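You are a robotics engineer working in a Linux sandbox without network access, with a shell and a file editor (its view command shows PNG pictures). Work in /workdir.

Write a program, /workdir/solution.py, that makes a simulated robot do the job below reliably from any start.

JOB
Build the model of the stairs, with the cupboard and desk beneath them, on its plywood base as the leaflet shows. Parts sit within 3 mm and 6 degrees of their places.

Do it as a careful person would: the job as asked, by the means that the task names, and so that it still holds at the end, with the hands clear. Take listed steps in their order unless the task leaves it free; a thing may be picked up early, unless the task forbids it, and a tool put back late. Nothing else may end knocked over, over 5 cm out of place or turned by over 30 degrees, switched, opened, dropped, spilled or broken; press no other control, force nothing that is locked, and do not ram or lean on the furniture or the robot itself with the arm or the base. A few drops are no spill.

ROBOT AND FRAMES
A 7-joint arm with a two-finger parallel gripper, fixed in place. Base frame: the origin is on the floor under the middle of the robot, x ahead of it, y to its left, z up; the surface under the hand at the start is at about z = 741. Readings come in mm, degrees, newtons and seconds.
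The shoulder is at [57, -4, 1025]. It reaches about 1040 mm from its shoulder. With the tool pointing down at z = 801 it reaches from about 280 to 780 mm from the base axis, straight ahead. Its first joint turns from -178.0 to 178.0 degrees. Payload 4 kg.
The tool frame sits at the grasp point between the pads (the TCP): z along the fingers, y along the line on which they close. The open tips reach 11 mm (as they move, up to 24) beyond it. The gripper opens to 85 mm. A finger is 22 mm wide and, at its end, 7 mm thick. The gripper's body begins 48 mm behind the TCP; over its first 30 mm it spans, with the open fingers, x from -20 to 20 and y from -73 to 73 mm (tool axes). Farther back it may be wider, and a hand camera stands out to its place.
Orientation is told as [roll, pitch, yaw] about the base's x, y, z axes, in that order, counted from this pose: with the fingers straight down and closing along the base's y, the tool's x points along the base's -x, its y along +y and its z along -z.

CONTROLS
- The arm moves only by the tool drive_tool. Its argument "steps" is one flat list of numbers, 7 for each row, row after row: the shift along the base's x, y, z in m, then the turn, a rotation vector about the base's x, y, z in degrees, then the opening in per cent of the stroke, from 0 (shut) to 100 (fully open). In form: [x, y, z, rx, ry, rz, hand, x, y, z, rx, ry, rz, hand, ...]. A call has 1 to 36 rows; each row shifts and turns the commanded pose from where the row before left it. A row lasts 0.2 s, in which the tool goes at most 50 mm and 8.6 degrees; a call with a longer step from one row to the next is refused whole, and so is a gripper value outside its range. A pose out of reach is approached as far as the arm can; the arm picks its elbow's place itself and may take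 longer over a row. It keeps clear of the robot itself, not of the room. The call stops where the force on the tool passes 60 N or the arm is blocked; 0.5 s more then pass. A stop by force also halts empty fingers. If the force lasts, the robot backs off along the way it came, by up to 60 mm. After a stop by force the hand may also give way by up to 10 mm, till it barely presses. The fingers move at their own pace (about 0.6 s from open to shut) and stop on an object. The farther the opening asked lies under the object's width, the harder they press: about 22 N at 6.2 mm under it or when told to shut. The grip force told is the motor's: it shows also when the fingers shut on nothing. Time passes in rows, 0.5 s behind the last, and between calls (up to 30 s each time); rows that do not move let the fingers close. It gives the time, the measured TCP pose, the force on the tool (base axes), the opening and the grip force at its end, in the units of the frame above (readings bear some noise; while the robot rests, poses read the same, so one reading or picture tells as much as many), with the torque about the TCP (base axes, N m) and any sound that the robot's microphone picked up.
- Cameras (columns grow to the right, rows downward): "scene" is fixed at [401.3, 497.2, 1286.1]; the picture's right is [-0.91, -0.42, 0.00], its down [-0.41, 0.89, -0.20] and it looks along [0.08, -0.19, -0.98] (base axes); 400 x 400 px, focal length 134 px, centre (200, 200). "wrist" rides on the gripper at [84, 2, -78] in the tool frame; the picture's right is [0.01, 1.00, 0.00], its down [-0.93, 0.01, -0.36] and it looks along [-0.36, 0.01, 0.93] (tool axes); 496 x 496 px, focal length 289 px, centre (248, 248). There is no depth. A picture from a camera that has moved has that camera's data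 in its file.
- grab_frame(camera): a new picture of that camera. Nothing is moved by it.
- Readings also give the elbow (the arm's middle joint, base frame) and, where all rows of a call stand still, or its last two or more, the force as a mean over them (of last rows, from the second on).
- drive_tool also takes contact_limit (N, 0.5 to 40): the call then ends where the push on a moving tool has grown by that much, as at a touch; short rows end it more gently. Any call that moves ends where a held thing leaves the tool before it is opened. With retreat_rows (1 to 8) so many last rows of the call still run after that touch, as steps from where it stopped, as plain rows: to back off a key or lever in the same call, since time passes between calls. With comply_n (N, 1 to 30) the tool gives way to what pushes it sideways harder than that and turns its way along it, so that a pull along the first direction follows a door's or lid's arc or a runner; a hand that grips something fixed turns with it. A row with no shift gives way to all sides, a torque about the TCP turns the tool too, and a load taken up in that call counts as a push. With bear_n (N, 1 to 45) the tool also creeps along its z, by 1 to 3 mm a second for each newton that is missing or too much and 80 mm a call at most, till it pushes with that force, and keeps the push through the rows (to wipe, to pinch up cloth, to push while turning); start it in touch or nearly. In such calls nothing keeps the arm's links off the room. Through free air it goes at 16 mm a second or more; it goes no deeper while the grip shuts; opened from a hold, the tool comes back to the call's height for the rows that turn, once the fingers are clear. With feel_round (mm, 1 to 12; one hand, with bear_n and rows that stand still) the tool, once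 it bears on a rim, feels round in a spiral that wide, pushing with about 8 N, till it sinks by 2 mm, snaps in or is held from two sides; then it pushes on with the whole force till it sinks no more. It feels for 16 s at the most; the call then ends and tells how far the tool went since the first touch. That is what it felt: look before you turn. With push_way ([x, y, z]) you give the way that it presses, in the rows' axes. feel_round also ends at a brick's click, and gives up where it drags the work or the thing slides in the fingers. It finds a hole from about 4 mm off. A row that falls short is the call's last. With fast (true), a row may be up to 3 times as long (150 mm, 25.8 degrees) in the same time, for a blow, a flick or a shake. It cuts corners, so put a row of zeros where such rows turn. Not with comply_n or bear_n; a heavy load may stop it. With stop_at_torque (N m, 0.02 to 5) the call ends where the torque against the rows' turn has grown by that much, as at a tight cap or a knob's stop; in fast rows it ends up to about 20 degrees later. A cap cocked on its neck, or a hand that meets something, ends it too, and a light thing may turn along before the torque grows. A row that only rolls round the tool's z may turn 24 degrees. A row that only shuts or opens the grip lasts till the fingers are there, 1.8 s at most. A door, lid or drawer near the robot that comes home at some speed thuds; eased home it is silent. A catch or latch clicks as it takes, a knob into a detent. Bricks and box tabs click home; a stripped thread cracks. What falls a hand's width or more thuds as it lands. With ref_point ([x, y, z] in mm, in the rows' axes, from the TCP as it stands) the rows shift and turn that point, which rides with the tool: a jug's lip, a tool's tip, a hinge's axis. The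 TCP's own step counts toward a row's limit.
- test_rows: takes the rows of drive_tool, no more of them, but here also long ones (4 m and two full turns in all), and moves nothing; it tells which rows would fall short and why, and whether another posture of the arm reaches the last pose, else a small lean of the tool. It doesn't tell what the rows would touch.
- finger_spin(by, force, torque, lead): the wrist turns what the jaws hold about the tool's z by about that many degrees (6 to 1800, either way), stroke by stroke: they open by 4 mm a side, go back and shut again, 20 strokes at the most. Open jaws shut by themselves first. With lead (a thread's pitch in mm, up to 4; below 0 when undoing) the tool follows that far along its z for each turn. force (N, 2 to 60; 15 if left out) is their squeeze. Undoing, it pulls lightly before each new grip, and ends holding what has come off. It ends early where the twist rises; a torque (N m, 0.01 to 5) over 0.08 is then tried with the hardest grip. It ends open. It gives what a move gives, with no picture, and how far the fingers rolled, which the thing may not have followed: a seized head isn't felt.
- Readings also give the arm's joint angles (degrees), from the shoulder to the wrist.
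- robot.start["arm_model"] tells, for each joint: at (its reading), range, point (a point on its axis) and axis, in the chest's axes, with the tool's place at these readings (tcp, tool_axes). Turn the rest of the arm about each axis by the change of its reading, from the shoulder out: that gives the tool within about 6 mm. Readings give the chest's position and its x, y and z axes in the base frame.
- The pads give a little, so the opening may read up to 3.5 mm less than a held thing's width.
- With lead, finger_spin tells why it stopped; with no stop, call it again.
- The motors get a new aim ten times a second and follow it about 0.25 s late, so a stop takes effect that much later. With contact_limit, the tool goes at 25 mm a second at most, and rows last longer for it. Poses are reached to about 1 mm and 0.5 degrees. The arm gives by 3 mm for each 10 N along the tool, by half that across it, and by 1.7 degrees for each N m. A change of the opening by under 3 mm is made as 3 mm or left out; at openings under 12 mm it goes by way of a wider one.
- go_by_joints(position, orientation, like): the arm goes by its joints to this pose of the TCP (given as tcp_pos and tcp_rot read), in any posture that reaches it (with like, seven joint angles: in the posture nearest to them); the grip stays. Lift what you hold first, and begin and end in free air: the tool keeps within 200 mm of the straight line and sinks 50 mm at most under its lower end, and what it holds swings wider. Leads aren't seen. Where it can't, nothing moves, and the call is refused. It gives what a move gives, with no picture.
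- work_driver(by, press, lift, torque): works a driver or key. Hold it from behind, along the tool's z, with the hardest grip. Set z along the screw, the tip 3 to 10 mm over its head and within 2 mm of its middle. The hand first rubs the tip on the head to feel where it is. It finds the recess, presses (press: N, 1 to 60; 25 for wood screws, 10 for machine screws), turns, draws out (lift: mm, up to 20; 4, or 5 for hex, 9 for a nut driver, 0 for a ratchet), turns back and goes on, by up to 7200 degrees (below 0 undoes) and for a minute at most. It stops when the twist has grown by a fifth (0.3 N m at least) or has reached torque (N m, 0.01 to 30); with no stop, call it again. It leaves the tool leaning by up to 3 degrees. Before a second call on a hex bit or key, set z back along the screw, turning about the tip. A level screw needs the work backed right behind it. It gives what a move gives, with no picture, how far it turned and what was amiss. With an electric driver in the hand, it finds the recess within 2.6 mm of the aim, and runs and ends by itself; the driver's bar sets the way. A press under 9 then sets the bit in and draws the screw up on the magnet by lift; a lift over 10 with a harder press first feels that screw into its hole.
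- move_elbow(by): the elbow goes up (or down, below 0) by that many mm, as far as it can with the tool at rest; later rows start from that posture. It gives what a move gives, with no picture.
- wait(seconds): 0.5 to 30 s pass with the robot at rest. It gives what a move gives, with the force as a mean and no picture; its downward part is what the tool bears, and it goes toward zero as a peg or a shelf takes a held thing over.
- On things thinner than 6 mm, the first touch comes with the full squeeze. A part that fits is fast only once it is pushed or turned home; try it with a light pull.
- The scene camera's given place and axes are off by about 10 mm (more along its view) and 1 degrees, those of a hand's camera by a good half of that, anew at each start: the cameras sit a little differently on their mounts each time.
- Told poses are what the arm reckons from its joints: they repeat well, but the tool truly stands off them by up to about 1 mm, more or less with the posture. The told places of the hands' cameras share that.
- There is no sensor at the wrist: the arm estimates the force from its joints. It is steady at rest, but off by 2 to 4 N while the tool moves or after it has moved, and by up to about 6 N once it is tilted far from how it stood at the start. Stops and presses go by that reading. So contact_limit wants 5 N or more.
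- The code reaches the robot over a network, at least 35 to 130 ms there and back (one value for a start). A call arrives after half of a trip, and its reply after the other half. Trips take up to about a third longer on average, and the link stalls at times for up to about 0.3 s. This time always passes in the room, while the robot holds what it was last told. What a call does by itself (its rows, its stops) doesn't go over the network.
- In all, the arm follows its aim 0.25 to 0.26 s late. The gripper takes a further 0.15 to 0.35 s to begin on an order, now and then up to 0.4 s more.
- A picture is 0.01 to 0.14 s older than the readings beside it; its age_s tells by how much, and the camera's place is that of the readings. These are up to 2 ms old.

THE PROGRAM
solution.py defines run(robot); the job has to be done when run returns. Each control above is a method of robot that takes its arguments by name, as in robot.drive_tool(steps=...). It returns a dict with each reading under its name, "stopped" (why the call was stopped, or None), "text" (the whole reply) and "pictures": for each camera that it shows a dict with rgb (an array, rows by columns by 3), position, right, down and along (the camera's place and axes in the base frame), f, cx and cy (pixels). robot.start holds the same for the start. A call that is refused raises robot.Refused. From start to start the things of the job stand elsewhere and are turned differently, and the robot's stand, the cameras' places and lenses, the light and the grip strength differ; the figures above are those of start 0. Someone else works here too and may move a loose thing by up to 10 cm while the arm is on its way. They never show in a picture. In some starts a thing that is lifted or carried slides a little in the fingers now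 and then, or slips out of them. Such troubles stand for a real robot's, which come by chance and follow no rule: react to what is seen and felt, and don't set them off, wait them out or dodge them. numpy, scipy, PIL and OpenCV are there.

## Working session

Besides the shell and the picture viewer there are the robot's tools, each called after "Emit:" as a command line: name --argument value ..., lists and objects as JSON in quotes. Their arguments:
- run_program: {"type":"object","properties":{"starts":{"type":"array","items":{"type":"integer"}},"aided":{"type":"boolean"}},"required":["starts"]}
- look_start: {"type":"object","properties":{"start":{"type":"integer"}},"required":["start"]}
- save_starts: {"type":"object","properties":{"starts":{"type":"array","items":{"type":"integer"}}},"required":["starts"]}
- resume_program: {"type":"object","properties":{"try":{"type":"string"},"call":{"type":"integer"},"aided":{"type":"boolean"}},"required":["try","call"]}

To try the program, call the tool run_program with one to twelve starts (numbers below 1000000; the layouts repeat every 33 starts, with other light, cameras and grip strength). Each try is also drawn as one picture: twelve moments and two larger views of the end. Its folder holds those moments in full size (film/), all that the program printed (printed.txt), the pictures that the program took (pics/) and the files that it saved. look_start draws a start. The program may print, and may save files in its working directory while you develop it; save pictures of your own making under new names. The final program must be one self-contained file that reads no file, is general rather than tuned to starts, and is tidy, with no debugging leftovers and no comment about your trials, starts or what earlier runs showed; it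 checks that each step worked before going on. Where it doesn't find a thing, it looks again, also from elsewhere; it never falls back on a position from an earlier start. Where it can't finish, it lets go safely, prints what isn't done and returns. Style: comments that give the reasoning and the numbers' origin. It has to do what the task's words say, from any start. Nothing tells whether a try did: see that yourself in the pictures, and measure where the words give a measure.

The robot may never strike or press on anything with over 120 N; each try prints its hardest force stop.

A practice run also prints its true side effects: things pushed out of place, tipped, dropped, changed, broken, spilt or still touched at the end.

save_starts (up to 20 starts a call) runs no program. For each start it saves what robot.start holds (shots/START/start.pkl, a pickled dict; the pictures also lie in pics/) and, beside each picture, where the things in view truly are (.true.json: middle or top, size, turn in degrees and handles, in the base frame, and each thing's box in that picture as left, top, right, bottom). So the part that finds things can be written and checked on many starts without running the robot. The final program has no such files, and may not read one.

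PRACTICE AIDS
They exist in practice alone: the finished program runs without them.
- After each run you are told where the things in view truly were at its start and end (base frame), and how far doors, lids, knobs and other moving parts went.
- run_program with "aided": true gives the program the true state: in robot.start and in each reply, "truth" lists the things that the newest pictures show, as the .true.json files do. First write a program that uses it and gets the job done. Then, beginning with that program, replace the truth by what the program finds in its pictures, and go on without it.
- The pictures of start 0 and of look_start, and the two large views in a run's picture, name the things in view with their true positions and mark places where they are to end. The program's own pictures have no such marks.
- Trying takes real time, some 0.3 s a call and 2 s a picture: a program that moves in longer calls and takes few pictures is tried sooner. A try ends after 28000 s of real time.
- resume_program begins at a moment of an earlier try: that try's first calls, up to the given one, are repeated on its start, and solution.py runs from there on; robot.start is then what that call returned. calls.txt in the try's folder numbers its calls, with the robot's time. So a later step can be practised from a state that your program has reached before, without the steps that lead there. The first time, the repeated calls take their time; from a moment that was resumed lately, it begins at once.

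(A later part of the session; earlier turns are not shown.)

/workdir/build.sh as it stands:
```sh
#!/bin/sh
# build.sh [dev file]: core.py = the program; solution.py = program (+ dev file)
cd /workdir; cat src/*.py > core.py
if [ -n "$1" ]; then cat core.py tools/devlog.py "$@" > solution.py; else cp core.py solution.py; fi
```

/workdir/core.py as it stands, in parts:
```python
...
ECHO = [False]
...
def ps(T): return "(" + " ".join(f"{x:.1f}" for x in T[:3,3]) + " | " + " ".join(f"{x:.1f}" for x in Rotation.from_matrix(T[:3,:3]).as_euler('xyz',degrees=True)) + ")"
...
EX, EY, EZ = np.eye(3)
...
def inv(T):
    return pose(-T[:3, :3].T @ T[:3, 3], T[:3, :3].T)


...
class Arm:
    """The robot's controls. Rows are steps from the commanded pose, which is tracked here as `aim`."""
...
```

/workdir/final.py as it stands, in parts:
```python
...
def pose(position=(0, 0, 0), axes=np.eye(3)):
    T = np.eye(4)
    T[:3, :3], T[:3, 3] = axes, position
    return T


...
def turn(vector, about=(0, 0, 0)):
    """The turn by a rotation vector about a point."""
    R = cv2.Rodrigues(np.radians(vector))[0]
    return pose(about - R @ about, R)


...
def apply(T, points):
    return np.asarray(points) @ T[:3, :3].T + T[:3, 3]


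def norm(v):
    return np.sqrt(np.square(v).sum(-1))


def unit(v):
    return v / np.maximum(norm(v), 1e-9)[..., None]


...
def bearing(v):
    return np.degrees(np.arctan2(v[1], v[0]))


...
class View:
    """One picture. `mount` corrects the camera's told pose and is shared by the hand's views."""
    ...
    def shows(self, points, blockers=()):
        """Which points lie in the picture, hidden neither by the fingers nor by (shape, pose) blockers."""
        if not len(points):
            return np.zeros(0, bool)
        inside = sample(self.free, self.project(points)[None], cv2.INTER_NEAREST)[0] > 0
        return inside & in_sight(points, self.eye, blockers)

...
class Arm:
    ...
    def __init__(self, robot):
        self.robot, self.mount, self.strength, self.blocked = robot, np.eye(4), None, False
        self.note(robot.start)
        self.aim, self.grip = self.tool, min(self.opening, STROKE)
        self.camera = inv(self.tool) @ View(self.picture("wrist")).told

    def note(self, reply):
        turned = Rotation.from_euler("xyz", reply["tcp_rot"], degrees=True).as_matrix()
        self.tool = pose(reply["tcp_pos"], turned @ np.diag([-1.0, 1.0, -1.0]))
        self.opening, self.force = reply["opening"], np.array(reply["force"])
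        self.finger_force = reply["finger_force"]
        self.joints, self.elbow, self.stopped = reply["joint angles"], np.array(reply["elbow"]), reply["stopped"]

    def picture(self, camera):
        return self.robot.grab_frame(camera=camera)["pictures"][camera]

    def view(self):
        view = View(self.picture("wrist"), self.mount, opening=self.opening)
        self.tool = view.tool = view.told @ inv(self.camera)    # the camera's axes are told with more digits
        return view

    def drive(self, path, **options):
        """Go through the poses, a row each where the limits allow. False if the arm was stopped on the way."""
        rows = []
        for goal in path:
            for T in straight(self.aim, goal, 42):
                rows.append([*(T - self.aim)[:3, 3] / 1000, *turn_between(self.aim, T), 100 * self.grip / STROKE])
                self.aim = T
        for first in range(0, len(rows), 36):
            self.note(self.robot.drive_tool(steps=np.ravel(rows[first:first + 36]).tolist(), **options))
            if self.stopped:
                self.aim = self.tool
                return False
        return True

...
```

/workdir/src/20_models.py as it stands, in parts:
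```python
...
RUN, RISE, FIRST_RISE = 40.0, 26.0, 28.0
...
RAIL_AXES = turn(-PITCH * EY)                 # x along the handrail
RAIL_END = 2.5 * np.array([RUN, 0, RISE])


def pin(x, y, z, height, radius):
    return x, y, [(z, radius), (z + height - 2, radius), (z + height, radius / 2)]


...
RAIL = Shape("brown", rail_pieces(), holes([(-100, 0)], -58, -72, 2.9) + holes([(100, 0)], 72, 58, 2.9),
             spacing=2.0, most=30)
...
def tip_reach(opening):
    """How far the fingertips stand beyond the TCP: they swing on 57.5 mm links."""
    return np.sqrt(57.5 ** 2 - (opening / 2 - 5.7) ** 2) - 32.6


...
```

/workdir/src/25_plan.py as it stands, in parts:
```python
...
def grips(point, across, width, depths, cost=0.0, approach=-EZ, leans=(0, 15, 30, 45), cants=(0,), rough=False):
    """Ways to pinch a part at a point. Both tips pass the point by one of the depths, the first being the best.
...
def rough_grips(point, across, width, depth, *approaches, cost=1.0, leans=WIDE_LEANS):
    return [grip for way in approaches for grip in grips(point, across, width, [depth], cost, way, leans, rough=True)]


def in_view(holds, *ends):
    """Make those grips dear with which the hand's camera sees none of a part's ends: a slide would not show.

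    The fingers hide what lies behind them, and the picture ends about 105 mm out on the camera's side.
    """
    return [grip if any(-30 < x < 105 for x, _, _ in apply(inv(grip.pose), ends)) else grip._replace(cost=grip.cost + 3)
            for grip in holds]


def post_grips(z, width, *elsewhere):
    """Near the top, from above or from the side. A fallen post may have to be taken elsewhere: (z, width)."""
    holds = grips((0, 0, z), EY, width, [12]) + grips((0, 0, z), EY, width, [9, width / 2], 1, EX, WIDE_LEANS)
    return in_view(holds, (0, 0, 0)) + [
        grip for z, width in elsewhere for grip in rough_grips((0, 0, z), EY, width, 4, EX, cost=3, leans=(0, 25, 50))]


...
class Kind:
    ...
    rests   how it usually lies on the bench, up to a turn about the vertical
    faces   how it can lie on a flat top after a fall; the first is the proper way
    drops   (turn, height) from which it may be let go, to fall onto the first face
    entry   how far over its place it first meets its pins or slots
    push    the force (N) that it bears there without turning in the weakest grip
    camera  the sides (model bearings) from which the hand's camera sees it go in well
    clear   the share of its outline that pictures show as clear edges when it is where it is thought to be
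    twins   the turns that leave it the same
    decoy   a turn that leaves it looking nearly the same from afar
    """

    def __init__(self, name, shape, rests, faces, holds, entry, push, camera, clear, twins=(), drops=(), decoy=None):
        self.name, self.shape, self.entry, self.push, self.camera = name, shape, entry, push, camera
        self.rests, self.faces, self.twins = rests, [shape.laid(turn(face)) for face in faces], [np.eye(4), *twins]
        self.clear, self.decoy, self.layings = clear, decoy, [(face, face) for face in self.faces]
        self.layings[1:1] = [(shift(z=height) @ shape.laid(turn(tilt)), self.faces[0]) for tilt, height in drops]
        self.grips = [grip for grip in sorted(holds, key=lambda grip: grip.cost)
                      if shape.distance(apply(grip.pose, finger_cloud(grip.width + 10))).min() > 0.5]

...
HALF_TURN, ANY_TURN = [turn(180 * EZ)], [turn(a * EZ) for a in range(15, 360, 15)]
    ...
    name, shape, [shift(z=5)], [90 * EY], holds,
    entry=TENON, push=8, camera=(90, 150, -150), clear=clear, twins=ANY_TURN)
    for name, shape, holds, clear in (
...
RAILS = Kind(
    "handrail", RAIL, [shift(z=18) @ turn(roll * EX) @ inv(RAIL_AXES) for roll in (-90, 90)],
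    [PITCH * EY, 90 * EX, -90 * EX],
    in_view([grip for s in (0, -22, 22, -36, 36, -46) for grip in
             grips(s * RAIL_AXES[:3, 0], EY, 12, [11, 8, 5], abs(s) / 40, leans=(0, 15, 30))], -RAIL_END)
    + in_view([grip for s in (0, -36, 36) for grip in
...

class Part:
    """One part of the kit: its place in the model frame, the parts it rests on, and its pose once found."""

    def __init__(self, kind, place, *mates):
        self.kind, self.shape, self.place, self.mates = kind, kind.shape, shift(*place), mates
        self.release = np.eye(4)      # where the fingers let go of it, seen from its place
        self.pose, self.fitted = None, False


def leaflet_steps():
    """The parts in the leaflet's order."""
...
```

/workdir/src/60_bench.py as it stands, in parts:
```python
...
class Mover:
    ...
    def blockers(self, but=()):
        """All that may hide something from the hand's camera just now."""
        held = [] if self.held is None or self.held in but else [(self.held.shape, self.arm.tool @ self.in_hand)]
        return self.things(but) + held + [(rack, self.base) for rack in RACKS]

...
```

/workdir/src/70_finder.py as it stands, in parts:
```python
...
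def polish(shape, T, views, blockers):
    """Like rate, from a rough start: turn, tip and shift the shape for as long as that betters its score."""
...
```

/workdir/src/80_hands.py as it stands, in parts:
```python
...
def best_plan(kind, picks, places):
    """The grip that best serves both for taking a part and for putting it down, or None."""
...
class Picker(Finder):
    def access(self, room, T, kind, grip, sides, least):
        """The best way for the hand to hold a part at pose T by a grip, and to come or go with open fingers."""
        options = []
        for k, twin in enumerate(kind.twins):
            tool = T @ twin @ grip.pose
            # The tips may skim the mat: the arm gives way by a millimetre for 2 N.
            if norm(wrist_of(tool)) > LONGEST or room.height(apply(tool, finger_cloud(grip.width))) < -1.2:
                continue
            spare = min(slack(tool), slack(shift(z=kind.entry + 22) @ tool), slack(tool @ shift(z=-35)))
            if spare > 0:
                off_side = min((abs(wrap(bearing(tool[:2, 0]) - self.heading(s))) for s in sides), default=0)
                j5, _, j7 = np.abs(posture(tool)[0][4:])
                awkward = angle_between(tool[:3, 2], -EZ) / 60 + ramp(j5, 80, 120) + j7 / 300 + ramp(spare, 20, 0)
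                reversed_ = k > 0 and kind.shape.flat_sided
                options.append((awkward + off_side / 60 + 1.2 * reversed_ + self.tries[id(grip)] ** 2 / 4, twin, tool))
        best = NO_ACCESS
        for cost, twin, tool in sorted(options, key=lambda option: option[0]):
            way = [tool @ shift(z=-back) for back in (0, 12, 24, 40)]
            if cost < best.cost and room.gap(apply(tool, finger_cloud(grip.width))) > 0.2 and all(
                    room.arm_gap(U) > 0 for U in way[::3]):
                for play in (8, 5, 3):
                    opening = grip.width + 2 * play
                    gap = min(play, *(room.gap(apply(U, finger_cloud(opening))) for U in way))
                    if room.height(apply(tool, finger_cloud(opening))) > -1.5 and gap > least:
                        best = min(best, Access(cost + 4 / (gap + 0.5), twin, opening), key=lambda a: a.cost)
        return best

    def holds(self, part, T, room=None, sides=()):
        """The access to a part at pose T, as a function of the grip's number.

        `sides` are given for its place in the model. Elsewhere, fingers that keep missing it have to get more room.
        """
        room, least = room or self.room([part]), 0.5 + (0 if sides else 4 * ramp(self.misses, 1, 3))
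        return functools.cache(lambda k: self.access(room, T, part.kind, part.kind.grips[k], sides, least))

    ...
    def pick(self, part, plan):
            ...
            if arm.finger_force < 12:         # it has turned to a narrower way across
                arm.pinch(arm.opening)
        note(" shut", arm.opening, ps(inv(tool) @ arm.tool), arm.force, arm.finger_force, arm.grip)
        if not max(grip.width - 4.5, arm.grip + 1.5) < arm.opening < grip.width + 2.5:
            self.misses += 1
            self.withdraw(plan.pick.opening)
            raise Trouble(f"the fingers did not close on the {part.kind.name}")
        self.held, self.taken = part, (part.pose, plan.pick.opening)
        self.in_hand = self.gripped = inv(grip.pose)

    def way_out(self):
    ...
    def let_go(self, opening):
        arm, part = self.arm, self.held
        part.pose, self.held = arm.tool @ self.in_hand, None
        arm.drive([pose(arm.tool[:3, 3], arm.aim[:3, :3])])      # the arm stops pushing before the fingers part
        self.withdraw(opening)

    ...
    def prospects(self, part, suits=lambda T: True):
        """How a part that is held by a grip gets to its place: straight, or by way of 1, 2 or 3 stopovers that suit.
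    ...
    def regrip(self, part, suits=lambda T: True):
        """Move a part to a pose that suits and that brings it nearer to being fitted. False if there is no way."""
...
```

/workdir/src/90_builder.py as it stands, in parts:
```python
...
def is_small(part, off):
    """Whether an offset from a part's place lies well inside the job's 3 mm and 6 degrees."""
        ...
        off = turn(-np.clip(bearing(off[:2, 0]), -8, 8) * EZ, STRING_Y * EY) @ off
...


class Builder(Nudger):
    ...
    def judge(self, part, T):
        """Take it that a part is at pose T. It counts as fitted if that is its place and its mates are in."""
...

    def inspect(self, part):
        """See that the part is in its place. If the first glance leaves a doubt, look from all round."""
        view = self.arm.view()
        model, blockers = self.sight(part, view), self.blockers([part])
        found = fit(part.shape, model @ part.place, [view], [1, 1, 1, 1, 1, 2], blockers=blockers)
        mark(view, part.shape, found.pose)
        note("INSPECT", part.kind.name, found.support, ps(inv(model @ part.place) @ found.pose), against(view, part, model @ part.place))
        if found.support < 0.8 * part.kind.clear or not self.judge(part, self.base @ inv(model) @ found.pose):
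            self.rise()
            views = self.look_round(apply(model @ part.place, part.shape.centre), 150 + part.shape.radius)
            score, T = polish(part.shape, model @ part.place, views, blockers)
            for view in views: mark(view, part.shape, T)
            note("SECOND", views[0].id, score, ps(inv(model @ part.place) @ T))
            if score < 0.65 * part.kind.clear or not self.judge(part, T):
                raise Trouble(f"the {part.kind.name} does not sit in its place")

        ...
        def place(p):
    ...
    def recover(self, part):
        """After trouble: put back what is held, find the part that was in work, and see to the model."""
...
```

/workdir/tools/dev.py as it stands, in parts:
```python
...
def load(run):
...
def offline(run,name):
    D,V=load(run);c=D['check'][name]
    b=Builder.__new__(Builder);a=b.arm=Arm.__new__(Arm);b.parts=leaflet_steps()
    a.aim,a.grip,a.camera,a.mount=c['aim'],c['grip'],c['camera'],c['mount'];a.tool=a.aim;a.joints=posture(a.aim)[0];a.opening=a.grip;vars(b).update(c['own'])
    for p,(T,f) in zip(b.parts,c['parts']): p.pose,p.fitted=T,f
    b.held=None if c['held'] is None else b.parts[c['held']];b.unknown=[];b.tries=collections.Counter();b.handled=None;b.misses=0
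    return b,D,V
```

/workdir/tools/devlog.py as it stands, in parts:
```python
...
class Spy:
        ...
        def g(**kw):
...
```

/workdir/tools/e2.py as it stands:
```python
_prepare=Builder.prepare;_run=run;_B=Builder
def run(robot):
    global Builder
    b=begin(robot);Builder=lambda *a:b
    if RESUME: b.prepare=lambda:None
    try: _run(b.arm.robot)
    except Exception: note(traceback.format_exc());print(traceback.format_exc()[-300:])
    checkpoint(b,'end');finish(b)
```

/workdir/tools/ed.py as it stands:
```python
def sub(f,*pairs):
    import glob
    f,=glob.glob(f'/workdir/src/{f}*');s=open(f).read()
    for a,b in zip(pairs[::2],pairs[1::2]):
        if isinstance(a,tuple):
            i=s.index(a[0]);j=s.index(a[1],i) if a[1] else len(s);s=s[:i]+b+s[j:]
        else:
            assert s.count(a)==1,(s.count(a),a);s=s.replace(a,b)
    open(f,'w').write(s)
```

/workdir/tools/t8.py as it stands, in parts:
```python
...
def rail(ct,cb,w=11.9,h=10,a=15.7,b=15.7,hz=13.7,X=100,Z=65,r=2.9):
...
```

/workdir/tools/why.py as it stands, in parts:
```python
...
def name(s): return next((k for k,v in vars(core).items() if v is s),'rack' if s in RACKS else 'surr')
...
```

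View /workdir/v/a.png

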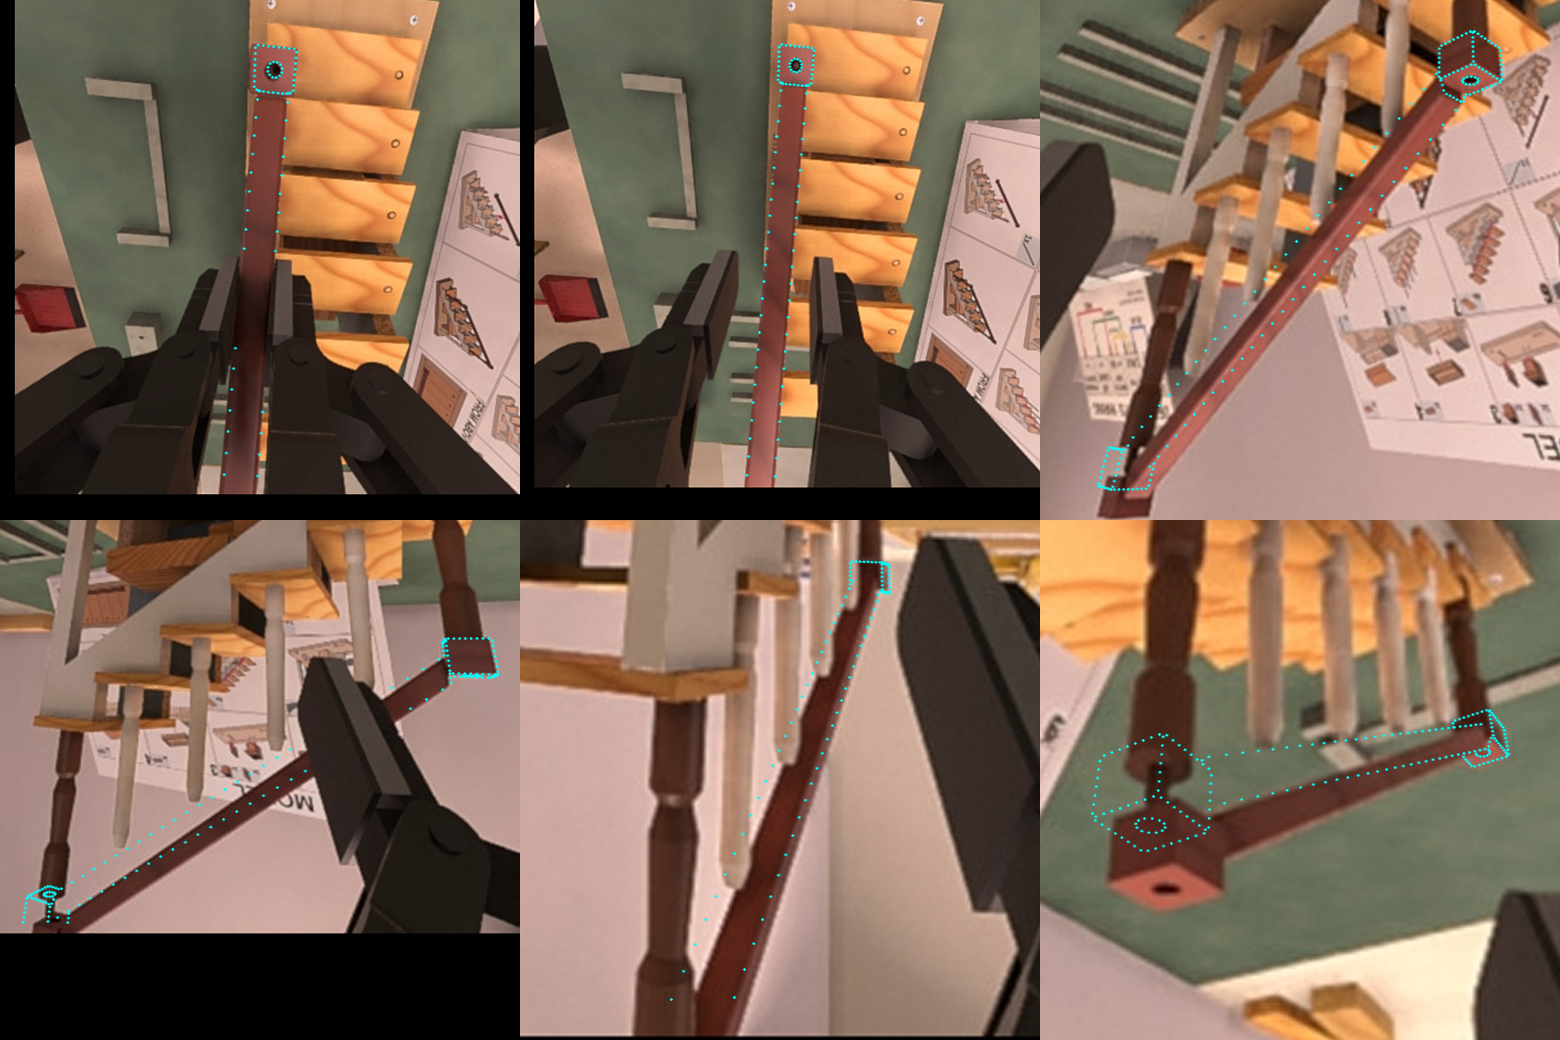

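```bash
cd /workdir; for d in runs/02[5-9]* runs/03*; do [ -f $d/notes.txt ] || continue; l=$(grep "INSPECT handrail" $d/notes.txt | tail -1); [ -n "$l" ] || continue; h=$(grep -B6 "INSPECT handrail" $d/notes.txt | grep " held" | tail -1 | sed 's/.*|//' | cut -c1-70); dn=$(grep -B4 "INSPECT handrail" $d/notes.txt | grep -E "^ (down|push|felt)" | tail -1 | cut -c1-22); r=$(grep "REVIEW handrail" $d/notes.txt | tail -1 | cut -c17-21); echo "${d#runs/} $(echo $l | sed 's/.*TRUE//' | cut -c1-42) R $r |$dn |$h"; done
```

```text
027_start35 INSPECT handrail 0.25 (1.2 -1.1 0.2 | 0.2  R  | down (0.3 0.2 -6.8 |  | -0.1 0.3 -0.3) 12.00 
028_start36  [0.7 0.3 0.4] foot 0.3 tilt 0 R 0.47  | down (-0.1 0.5 0.5 |  | -0.2 -0.2 0.1) 12.00 TRUE [ 0.6  0.7 -0.1] foot -0.4 tilt 1
028_start39  [-2.2 -0.5 0.7] foot 0.5 tilt 0 R 0.59  | down (-0.1 0.5 1.2 |  | 0.1 0.1 0.1) 12.10 TRUE [-1.   0.1 -0.3] foot -1.4 tilt 0
028_start43 INSPECT handrail 0.80 (0.5 -0.2 0.1 | -0.1 R 0.71  | down (0.1 -0.1 -1.4 | | -0.1 -0.7 0.1) 12.00 
028_start44 INSPECT handrail 0.69 (0.3 -0.4 -0.3 | 0.0 R 0.65  | |
028_start45  [ 0.3 -0.5 0.5] foot 0.4 tilt 0 R 0.68  | down (-0.1 1.0 0.4 |  | -0.1 -0.4 0.1) 12.00 TRUE [ 0.4 -0.  -0.2] foot -0.8 tilt 0
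028_start46  [1.2 0.3 1.1] foot 1.0 tilt 0 R 0.63  | down (0.5 0.2 -6.7 |  | -0.2 -0.3 -0.1) 12.00 TRUE [-0.9  1.2 15.5] foot 15.8 tilt 0
028_start47  [0.2 0.2 0.3] foot 0.1 tilt 0 R 0.69  | down (-0.6 0.8 -0.4 | | -0.1 0.2 0.1) 12.10 TRUE [-0.3  0.5  0.3] foot -1.5 tilt 0
028_start48 INSPECT handrail 0.70 (-0.0 0.1 -0.1 | 0.0 R 0.64  | felt (-0.9 1.6 -1.4 | |
028_start49  [-1.1 -0.5 0.3] foot 0.3 tilt 0 R 0.54  | down (-0.3 0.4 0.0 |  | 0.1 -0.1 -0.1) 11.90 TRUE [-0.  -0.1 -0.7] foot -0.9 tilt 0
028_start51  [-0.5 -0.3 0.2] foot 0.1 tilt 0 R 0.67  | down (-0.1 0.7 0.6 |  | 0.1 -0.4 -0.1) 11.90 TRUE [ 0.  -0.5 -0.2] foot -1.5 tilt 1
029_start35 INSPECT handrail 0.76 (0.4 0.0 -0.2 | -0.1 R 0.64  | down (-0.1 0.5 0.3 |  | -0.2 0.1 0.0) 12.00 
029_start46  [ 1.5 -0.4 0.4] foot 0.3 tilt 0 R 0.64  | down (0.4 0.5 -0.1 |  | -0.2 0.0 0.0) 12.00 TRUE [ 0.3 -1.   0.1] foot -0.1 tilt 0
029_start50 INSPECT handrail 0.77 (0.8 -0.2 -0.7 | -0. R 0.60  | down (-0.5 0.9 -0.6 | | -0.2 0.2 0.1) 12.00 
029_start52  [-2.6 3.6 5.3] foot 0.1 tilt 3 R 0.36  | down (-0.0 0.3 2.3 |  | -0.0 0.3 -0.3) 12.00 TRUE [-1.7  2.1  3.2] foot 0.4 tilt 2
029_start66 INSPECT handrail 0.72 (0.3 0.1 -0.1 | -0.2 R 0.64  | down (-0.7 0.4 -0.4 | | -0.1 0.4 -0.0) 12.10 
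029_start67  [-0.3 0.5 0.2] foot 0.0 tilt 0 R 0.62  | down (0.2 0.5 -0.5 |  | -0.0 0.3 0.2) 12.00 TRUE [-0.2  0.8  0.6] foot -0.5 tilt 0
029_start68  [ 0.1 -1.1 -0.1] foot -0.3 tilt 0 R 0.60  | felt (-1.2 -1.7 1.6 | |
029_start69 INSPECT handrail 0.60 (0.0 0.1 -0.0 | 0.0  R 0.53  | down (0.1 0.1 0.4 | - | -0.1 0.0 0.0) 12.00 
029_start71  [1.1 0.8 0.9] foot 0.6 tilt 0 R 0.72  | down (0.2 0.5 -3.4 |  | -0.0 1.1 0.0) 12.00 TRUE [0.5 0.3 3.4] foot 1.1 tilt 1
029_start72  [-0.3 -0.3 0.6] foot 0.4 tilt 0 R 0.59  | down (0.2 0.1 -0.1 |  | -0.0 -0.3 0.1) 12.00 TRUE [-0.3  0.1  1.1] foot 1.5 tilt 0
029_start73  [1.1 0.5 0.3] foot 0.1 tilt 0 R 0.70  | down (0.2 0.1 -0.3 |  | 0.0 0.1 -0.1) 12.00 TRUE [-0.1  0.3 -0.1] foot -0.6 tilt 0
032_start35 INSPECT handrail 0.72 (-0.0 0.3 -0.1 | -0. R 0.64  | down (-0.6 1.1 1.4 |  | 0.2 -1.2 -0.1) 12.00 
032_start66 INSPECT handrail 0.62 (-0.5 0.5 -0.4 | -0. R 0.65  | down (-0.3 0.7 -1.5 | | -0.0 0.1 0.1) 12.10 
032_start70  [-0. 0.7 0.9] foot -0.3 tilt 0 R 0.69  | down (0.1 1.0 -0.7 |  | 0.0 0.1 0.0) 11.90 TRUE [-0.2 -0.7  0. ] foot -3.3 tilt 2
032_start72  [ 0.2 -0.2 0.5] foot 0.4 tilt 0 R 0.59  | down (0.4 0.1 0.7 | - | -0.0 0.0 0.2) 12.00 TRUE [-0.2 -0.3 -0.2] foot -0.4 tilt 0
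032_start75 INSPECT handrail 0.70 (-0.2 0.6 -0.7 | 0.0 R 0.62  | down (0.1 1.0 -0.9 |  | -0.0 0.2 0.2) 12.00 
032_start76  [-0.3 -0.9 1. ] foot 0.8 tilt 0 R 0.71  | down (-0.3 0.3 -5.0 | | -0.0 -0.0 -0.0) 12.00 TRUE [-0.2 -0.2  5.3] foot 5.7 tilt 0
032_start78 INSPECT handrail 0.70 (0.3 -0.0 0.1 | -0.1 R 0.70  | down (-0.3 0.8 -0.5 | | -0.1 0.5 0.1) 12.00 
032_start79  [-0.2 0.3 0.4] foot 0.2 tilt 0 R 0.62  | down (-0.6 0.6 -0.0 | | -0.1 1.0 0.2) 12.00 TRUE [-0.3  0.3  1.3] foot -1.4 tilt 1
033_start110  [-0.3 0.7 0.3] foot 0.1 tilt 0 R 0.66  | down (0.0 0.9 -0.7 |  | -0.1 0.6 0.2) 12.10 TRUE [-0.9  1.2  1.2] foot -0.4 tilt 1
033_start74  [ 0.2 -0. 0.1] foot -0.0 tilt 0 R 0.70  | down (-0.8 0.7 1.2 |  | 0.1 -0.5 -0.0) 12.00 TRUE [-0.3  0.8  0.2] foot -1.5 tilt 3
033_start77  [-0.2 -0.5 -0.3] foot -0.5 tilt 0 R 0.71  | down (0.4 0.6 -1.1 |  | 0.2 1.4 -0.1) 12.00 TRUE [-1.1  0.4  2.6] foot 0.1 tilt 1
033_start80  [-1.7 1.5 5.8] foot 0.6 tilt 3 R 0.35  | down (-0.8 0.9 3.0 |  | 0.1 1.3 -0.1) 12.00 TRUE [-1.   0.3  2.3] foot 0.2 tilt 1
033_start81 INSPECT handrail 0.73 (0.1 0.5 0.3 | -0.0  R 0.29  | push (0.1 0.9 2.8 | 0 | -0.0 1.4 0.2) 12.00 
033_start82  [-0. 0.4 0.4] foot 0.2 tilt 0 R 0.51  | down (-0.3 0.6 -1.1 | | -0.0 -0.4 0.1) 12.10 TRUE [0.4 0.4 0.4] foot 1.3 tilt 0
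033_start83  [ 0.9 -0.2 -0.3] foot -0.5 tilt 0 R 0.70  | down (0.1 0.5 -0.4 |  | -0.1 0.6 0.1) 12.00 TRUE [-0.1  0.1 -0.7] foot -1.6 tilt 1
033_start84 INSPECT handrail 0.70 (-0.2 -0.0 -0.1 | -0 R 0.66  | down (-0.4 0.4 0.5 |  | -0.2 0.1 0.2) 11.80 
033_start85  [-1.5 1. 0.2] foot 0.0 tilt 0 R 0.60  | down (-0.0 0.5 -2.0 | | 0.0 0.0 0.1) 12.00 TRUE [-1.9  1.9  3.9] foot 1.7 tilt 1
033_start99  [-0.5 0.4 0.6] foot 0.5 tilt 0 R 0.65  | down (-0.3 0.9 0.1 |  | 0.1 0.9 0.0) 12.10 TRUE [0.1 0.6 1.6] foot -0.3 tilt 1
```

```bash
cd /workdir/tools; cat > chk.py <<'E'
# chk.py RUN : true end state (aided logs) against the leaflet's places; each part's last listing after it was let go
from dev import *
import glob
for d in sorted(sum((glob.glob(f'/workdir/runs/{a}*') for a in sys.argv[1:]),[])):
    if not os.path.exists(d+'/log.pkl'): continue
    D=pickle.load(open(d+'/log.pkl','rb'));base=D['base'];offs=[]
    for k,p in enumerate(leaflet_steps()):
        c=apply(base@p.place,p.shape.centre);t=None
        since=D['check'].get(str(k+1),D['check']['end'])['call']
        for l in [l for l in D['log'] if l['call']>=since][::-1]:
            near=[t for t in l['truth'] or [] if p.kind.name in t['name'] and norm(t['centre']-c)<25]
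            if near: t=near[0];break
        offs.append((f'{p.kind.name[-6:]}{k}',None,0,0) if t is None else (f'{p.kind.name[-6:]}{k}',t['centre']-c,min(t['tilt'],180-t['tilt']),abs((t['yaw']-bearing(base[:2,0])+90)%180-90)*p.shape.flat_sided))
    seen=[o for o in offs if o[1] is not None]
    if not seen: continue
    m=np.median([o[1] for o in seen],0)
    print(d[14:],'worst',*max((round(float(norm(o[1]-m)),1),o[0]) for o in seen),'tilt',*max((o[2],o[0]) for o in offs),'turn',*max((round(float(o[3]),1),o[0]) for o in offs),'unlisted',*[o[0] for o in offs if o[1] is None][:4])
E
python3 chk.py 028 029 032 033; cd ..; cat runs/02[89]*/notes.txt runs/03[23]*/notes.txt | grep "^REVIEW" | python3 -c "
import sys,re,collections,numpy as np
d=collections.defaultdict(list)
for l in sys.stdin:
    m=re.match(r'REVIEW (.*?) (\d\.\d\d) (\d+)',l);d[m[1]].append((float(m[2]),int(m[3])))
for k,v in d.items():
    v=np.array(v);print(k,len(v),'lowest',np.sort(v[v[:,1]>80,0])[:7],'med',np.median(v,0))
"; cd tools; python3 - <<'E'
from dev import *
import glob
r=[]
for d in sorted(glob.glob('/workdir/shots/*/start.pkl')):
    s=pickle.load(open(d,'rb'));a=Arm.__new__(Arm);s.setdefault('stopped',None);a.note(s);v=View(s['pictures']['wrist']);C=inv(a.tool)@v.told
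    r.append([*C[:3,3],np.degrees(np.arctan2(C[0,2],C[2,2])),v.f,np.degrees(np.arctan2(C[0,2],C[2,2])+np.arctan(242/v.f))])
print(len(r),np.min(r,0),np.max(r,0))
E
```

```text
028_start35 worst 0.6 tread8 tilt 0 tread9 turn 1.0 pboard0 unlisted tread9 tread11 luster12 luster13
028_start36 worst 1.2 sk lid3 tilt 0 tread9 turn 0.1 tread9 unlisted
028_start39 worst 1.2 sk leg1 tilt 0 tread9 turn 1.1 tread7 unlisted
028_start43 worst 1.1 l post16 tilt 0 tread9 turn 1.1 pboard0 unlisted tread10 l post17 ndrail18
028_start44 worst 0.9 tread6 tilt 0 tread9 turn 0.2 tread9 unlisted tread10 l post16 ndrail18
028_start45 worst 1.2 ndrail18 tilt 0 tread9 turn 0.7 tread9 unlisted
028_start46 worst 1.0 sk leg1 tilt 0 tread9 turn 0.3 tread9 unlisted
028_start47 worst 1.1 luster15 tilt 0 tread9 turn 0.1 tread9 unlisted
028_start48 worst 1.0 tread6 tilt 0 tread9 turn 0.5 tread9 unlisted tread10 l post16 ndrail18
028_start49 worst 0.9 l post16 tilt 0 tread9 turn 0.7 ndrail18 unlisted
028_start51 worst 0.9 luster13 tilt 0 tread9 turn 0.7 tread6 unlisted
029_start35 worst 1.0 luster13 tilt 0 tread9 turn 0.0 tread9 unlisted tread11 l post17 ndrail18
029_start46 worst 1.0 tread11 tilt 0 tread9 turn 0.7 tread7 unlisted
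029_start50 worst 0.9 luster14 tilt 0 tread9 turn 1.2 tread7 unlisted ndrail18
029_start52 worst 6.3 ndrail18 tilt 3 ndrail18 turn 0.8 tread11 unlisted
029_start66 worst 1.2 string4 tilt 0 tread9 turn 0.4 tread9 unlisted tread7 l post16 ndrail18
029_start67 worst 1.3 sk lid3 tilt 0 tread9 turn 0.8 tread8 unlisted ndrail18
029_start68 worst 1.1 k well2 tilt 0 tread9 turn 0.9 pboard0 unlisted
029_start69 worst 0.8 luster14 tilt 0 tread9 turn 0.1 tread9 unlisted tread10 l post16 ndrail18
029_start71 worst 1.1 string4 tilt 0 tread9 turn 0.2 tread9 unlisted
029_start72 worst 1.3 string4 tilt 0 tread9 turn 1.1 tread8 unlisted
029_start73 worst 0.9 luster15 tilt 0 tread9 turn 0.1 tread9 unlisted
032_start35 worst 1.2 sk lid3 tilt 0 tread9 turn 0.0 tread9 unlisted tread11 l post17 ndrail18
032_start66 worst 1.1 string4 tilt 0 tread9 turn 0.6 tread6 unlisted tread7 l post16 ndrail18
032_start70 worst 1.3 sk lid3 tilt 0 tread9 turn 0.5 tread9 unlisted
032_start72 worst 1.2 string4 tilt 0 tread9 turn 1.1 tread6 unlisted
032_start74 worst 0.6 k well2 tilt 0 tread9 turn 0.6 k well2 unlisted sk lid3 string4 string5 tread6
032_start75 worst 0.9 luster15 tilt 0 tread9 turn 0.3 tread9 unlisted ndrail18
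032_start76 worst 1.0 ndrail18 tilt 0 tread9 turn 1.1 pboard0 unlisted
032_start77 worst 0.8 sk lid3 tilt 0 tread9 turn 0.1 string4 unlisted string5 tread6 tread7 tread8
032_start78 worst 1.0 tread11 tilt 0 tread9 turn 0.7 tread9 unlisted tread6 l post17 ndrail18
032_start79 worst 1.1 l post16 tilt 0 tread9 turn 0.9 pboard0 unlisted
033_start110 worst 0.8 l post16 tilt 0 tread9 turn 0.7 tread9 unlisted
033_start74 worst 1.0 luster14 tilt 0 tread9 turn 0.6 sk lid3 unlisted
033_start77 worst 1.0 luster14 tilt 0 tread9 turn 0.1 tread9 unlisted
033_start80 worst 5.8 ndrail18 tilt 3 ndrail18 turn 0.0 tread9 unlisted
033_start81 worst 1.2 luster13 tilt 1 l post17 turn 0.6 string5 unlisted tread10 l post16 ndrail18
033_start82 worst 1.0 tread9 tilt 0 tread9 turn 0.6 pboard0 unlisted
033_start83 worst 0.8 l post17 tilt 0 tread9 turn 0.8 tread8 unlisted
033_start84 worst 1.0 luster13 tilt 0 tread9 turn 0.8 k well2 unlisted tread7 l post16 ndrail18
033_start85 worst 0.8 pboard0 tilt 0 tread9 turn 0.1 tread9 unlisted
033_start99 worst 1.2 string4 tilt 0 tread9 turn 0.6 tread10 unlisted
cupboard 76 lowest [0.48 0.53 0.53 0.54 0.54 0.54 0.55] med [  0.63 188.5 ]
desk leg 74 lowest [0.57 0.6  0.62 0.62 0.63 0.63 0.63] med [ 0.66 76.5 ]
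desk well 74 lowest [0.37 0.45 0.47 0.51 0.51 0.71 0.74] med [ 0.55 45.5 ]
desk lid 64 lowest [0.51 0.55 0.56 0.56 0.57 0.57 0.58] med [  0.65 223.  ]
wall string 64 lowest [0.24 0.28 0.47 0.47 0.48 0.49 0.5 ] med [  0.58 241.  ]
open string 63 lowest [0.7  0.71 0.72 0.72 0.73 0.73 0.74] med [  0.8 650. ]
tread 340 lowest [0.47 0.48 0.5  0.5  0.51 0.52 0.52] med [  0.66 278.  ]
baluster 191 lowest [0.57 0.59 0.6  0.6  0.6  0.6  0.62] med [  0.7 319. ]
newel post 88 lowest [0.61 0.61 0.63 0.64 0.64 0.66 0.66] med [  0.77 290.  ]
handrail 39 lowest [0.29 0.35 0.36 0.47 0.51 0.53 0.54] med [  0.64 455.  ]
41 [ 74.67  -7.2  -78.34 -30.03 256.1   10.12] [ 86.5    5.89 -71.85 -20.52 322.8   21.67]
```

```bash
cd /workdir/tools; python3 - <<'E'
from ed import sub
sub('70','''        moves += [(pose(step * axis), True) for step in (-7, 7) for axis in T[:3, :3].T]
''','''        moves += [(pose(step * axis), True) for step in (-7, 7) for axis in T[:3, :3].T]
        if shape.radius > 50:          # one end may be right while the other is a pin's length off
            half = shape.radius * T[:3, :3] @ shape.long_axis
            level = unit(np.cross(half, EZ))
            moves += [(turn(np.degrees(4.5 / shape.radius) * way * axis, centre + end), True)
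                      for end in (half, -half) for axis in (level, unit(np.cross(half, level))) for way in (1, -1)]
''')
E
cd ..; ./build.sh tools/e2.py; cd tools; cat > t51.py <<'E'
from dev import *
for run in sys.argv[1:]:
    b,D,V=offline(run,'19');p=b.parts[18];place=b.base@p.place
    s,T=polish(RAIL,place,V[-4:],b.blockers([p]));print(run,round(s,2),ps(inv(place)@T),is_small(p,inv(place)@T))
E
python3 t51.py 029_start52 033_start80 033_start81 033_start82 028_start36
```

```text
029_start52 0.62 (-2.9 0.2 4.7 | -1.0 -2.8 -0.7) False
033_start80 0.65 (-3.0 0.6 4.9 | -1.0 -3.0 -0.7) False
033_start81 0.58 (-2.6 0.5 5.4 | -1.0 -2.7 -0.9) False
033_start82 0.5 (-0.6 -0.2 0.6 | -0.7 -0.0 -0.5) True
028_start36 0.47 (0.7 0.4 0.1 | -0.1 -0.1 -0.1) True
```

```bash
cd /workdir/tools; python3 - <<'E'
from ed import sub
sub('25',('def in_view(','def post_grips'),'',
'''    return in_view(holds, (0, 0, 0)) + [
        grip for z, width in elsewhere for grip in rough_grips((0, 0, z), EY, width, 4, EX, cost=3, leans=(0, 25, 50))]
''','''    return holds + [grip for z, width in elsewhere
                    for grip in rough_grips((0, 0, z), EY, width, 4, EX, cost=3, leans=(0, 25, 50))]
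''',
'''    decoy   a turn that leaves it looking nearly the same from afar
''','''    decoy   a turn that leaves it looking nearly the same from afar
    ends    of a slender part: the hand's camera has to see one of them, or a slide in the fingers would not show
''',
'''clear, twins=(), drops=(), decoy=None):
''','''clear,
                 twins=(), drops=(), decoy=None, ends=()):
''',
'''        self.clear, self.decoy, self.layings = clear, decoy, [(face, face) for face in self.faces]
''','''        self.clear, self.decoy, self.ends = clear, decoy, ends
        self.layings = [(face, face) for face in self.faces]
''',
'''clear=clear, twins=ANY_TURN)''','''clear=clear, twins=ANY_TURN, ends=[(0, 0, 0)])''',
('    in_view([grip for s in (0, -22','\n\nclass Part'),'''    # The hand's camera sees the lower end go on. The nearer the fingers are to the upper end,
    # the less an error in the bar's slope takes that one off its pin.
    [grip for s in (46, 36, 28, 14, 0, -22, -36) for grip in
     grips(s * RAIL_AXES[:3, 0], EY, 12, [11, 8, 5], abs(s - 36) / 16, leans=(0, 8, 15, 23, 30))]
    + [grip for s in (0, -36, 36) for grip in
       rough_grips(s * RAIL_AXES[:3, 0], RAIL_AXES[:3, 2], 10, 7, EY, -EY, cost=abs(s) / 40, leans=(0, 15, 30))],
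    entry=10, push=6, camera=(180,), clear=0.7, twins=[turn(180 * EY)], decoy=turn(180 * RAIL_AXES[:3, 0]),
    ends=[(106, 0, 65), (-106, 0, -65)])
''')
sub('20','''RAIL_END = 2.5 * np.array([RUN, 0, RISE])
''','')
sub('50','''        self.camera = inv(self.tool) @ View(self.picture("wrist")).told
''','''        view = View(self.picture("wrist"))
        self.camera, self.field = inv(self.tool) @ view.told, (view.middle[1] - 8) / view.f
''',
'''    def drive(self, path, **options):''','''    def shows(self, points):
        """Which points between the pads' planes, in the tool frame, are in the picture and not behind the fingers."""
        _, down, along = apply(inv(self.camera @ self.mount), points).T
        return (abs(down) < self.field * along) & (points[:, 0] > -30)

    def drive(self, path, **options):''')
sub('80','''        options = []
        for k, twin in enumerate(kind.twins):''','''        unseen = bool(kind.ends) and not self.arm.shows(apply(inv(grip.pose), kind.ends)).any()
        options, doubt = [], 4 * unseen + self.tries[id(grip)] ** 2 / 4
        for k, twin in enumerate(kind.twins):''',
'''1.2 * reversed_ + self.tries[id(grip)] ** 2 / 4, twin, tool))''','''1.2 * reversed_ + doubt, twin, tool))''',
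'''        self.in_hand = self.gripped = inv(grip.pose)
''','''        off = apply(inv(arm.tool), tool[:3, 3]) * (1, 0, 1)         # across their faces the pads centre the part
        self.in_hand = self.gripped = pose(off) @ inv(grip.pose)
''')
sub('90','''        """See that the part is in its place. If the first glance leaves a doubt, look from all round."""
''','''        """See that the part is in its place. If the first glance leaves a doubt, look from all round.

        For the handrail it always does: it shows only the lower end.
        """
''',
'''        if found.support < 0.8 * part.kind.clear or not self.judge(part, self.base @ inv(model) @ found.pose):
''','''        plain = found.support > 0.8 * part.kind.clear and part.kind is not RAILS
        if not (plain and self.judge(part, self.base @ inv(model) @ found.pose)):
''')
E
sed -i 's/a.tool=a.aim;a.joints/a.field=239.5\/V[0].f;a.tool=a.aim;a.joints/' dev.py
cd ..; grep -n "RAIL_END\|in_view" src/*.py; ./build.sh tools/e2.py; cd tools; cat > t52.py <<'E'
from dev import *
import glob
ECHO[0]=False
for d in sorted(sum((glob.glob(f'/workdir/runs/{a}*') for a in sys.argv[1:]),[])):
    try: b,D,V=offline(d[14:],'18')
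    except KeyError: continue
    p=b.parts[18];t=time.time();pr=b.prospects(p);plan=best_plan(p.kind,b.holds(p,p.pose),pr[1])
    if not plan: print(d[14:],'none');continue
    T=plan.place.stop.rest;q=best_plan(p.kind,b.holds(p,T),pr[0]);g=q.grip.pose
    s=apply(g,[0,0,tip_reach(12)-10])@RAIL_AXES[:3,0]
    print(d[14:],f'{plan.cost:.1f} {q.cost:.1f} s {s:.0f} lean {np.degrees(np.arcsin(g[0,2])):.0f} cam {g[0,0]:.0f} gc {q.grip.cost:.1f}',b.arm.shows(apply(inv(g),p.kind.ends)).any(),b.arm.shows(apply(inv(plan.grip.pose),p.kind.ends)).any(),ps(inv(b.top)@T),f'{time.time()-t:.0f}s',flush=True)
E
python3 t52.py 029 033
```

```text
029_start35 7.6 3.1 s 35 lean 0 cam -1 gc 0.0 True True (345.0 -180.0 27.0 | -0.0 33.0 90.0) 22s
029_start46 8.1 3.5 s 37 lean -8 cam -1 gc 0.4 True True (305.0 -180.0 27.0 | 0.0 33.0 90.0) 22s
029_start50 9.5 3.3 s 37 lean -8 cam -1 gc 0.4 True True (335.2 -181.3 27.0 | -0.0 33.0 -75.0) 25s
029_start52 8.1 3.4 s 35 lean 0 cam -1 gc 0.0 True True (295.2 -181.3 27.0 | 0.0 33.0 -75.0) 22s
029_start66 8.8 3.6 s 37 lean -8 cam -1 gc 0.4 True True (385.0 -180.0 27.0 | 0.0 33.0 90.0) 21s
029_start67 9.1 3.3 s 37 lean -8 cam -1 gc 0.4 True True (225.0 -180.0 27.0 | -0.0 33.0 90.0) 26s
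029_start68 7.6 3.1 s 35 lean 0 cam -1 gc 0.0 True True (345.0 -180.0 27.0 | -0.0 33.0 90.0) 21s
029_start69 8.1 3.6 s 37 lean -8 cam -1 gc 0.4 True True (345.0 -180.0 27.0 | 0.0 33.0 90.0) 24sTraceback (most recent call last):
  File "/workdir/tools/t52.py", line 5, in <module>
    try: b,D,V=offline(d[14:],'18')
               ~~~~~~~^^^^^^^^^^^^^
  File "/workdir/tools/dev.py", line 35, in offline
    D,V=load(run);c=D['check'][name]
        ~~~~^^^^^
  File "/workdir/tools/dev.py", line 29, in load
    D=pickle.load(open(f'/workdir/runs/{run}/log.pkl','rb'));V=[]
                  ~~~~^^^^^^^^^^^^^^^^^^^^^^^^^^^^^^^^^^^^^
FileNotFoundError: [Errno 2] No such file or directory: '/workdir/runs/029_start70/log.pkl'
```

```bash
cd /workdir; cat > tools/e7.py <<'E'
# after the whole job: the handrail again and again, also with a wrong slope or yaw (practice of the recovery)
_build=Builder.build;_measure=Builder.measure_held;_seat=Builder.seat;_drive=Arm.drive
class Enough(Exception): pass
INJ=[None]
def measure_held(self):
    v=_measure(self)
    if INJ[0] is not None: self.in_hand=self.in_hand@turn(INJ[0],np.array([-100.,0,-65]))
    return v
def drive(self,path,**o):
    if INJ[0] is not None and 'bear_n' in o: raise Enough()
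    return _drive(self,path,**o)
def seat(self,part,plan):
    try: _seat(self,part,plan)
    except Enough: self.let_go(plan.place.opening)
    finally: INJ[0]=None
def build(self):
    _build(self);rail=self.parts[18];rng=np.random.default_rng(int(abs(self.base[0,3])*1000));note('WHOLE JOB DONE')
    for inj in (None,1.8*EY*rng.choice([-1,1]),rng.uniform(1,2.5)*EZ*rng.choice([-1,1])):
        note('CYCLE',inj);rail.fitted=False;self.tries.clear()
        try:
            if inj is None: self.regrip(rail)
        except Trouble as e: note('TROUBLE',e);self.recover(rail)
        INJ[0]=inj;_build(self)
Builder.build=build;Builder.measure_held=measure_held;Builder.seat=seat;Arm.drive=drive
E
./build.sh tools/e2.py tools/e7.py
```

```text
(no output)
```

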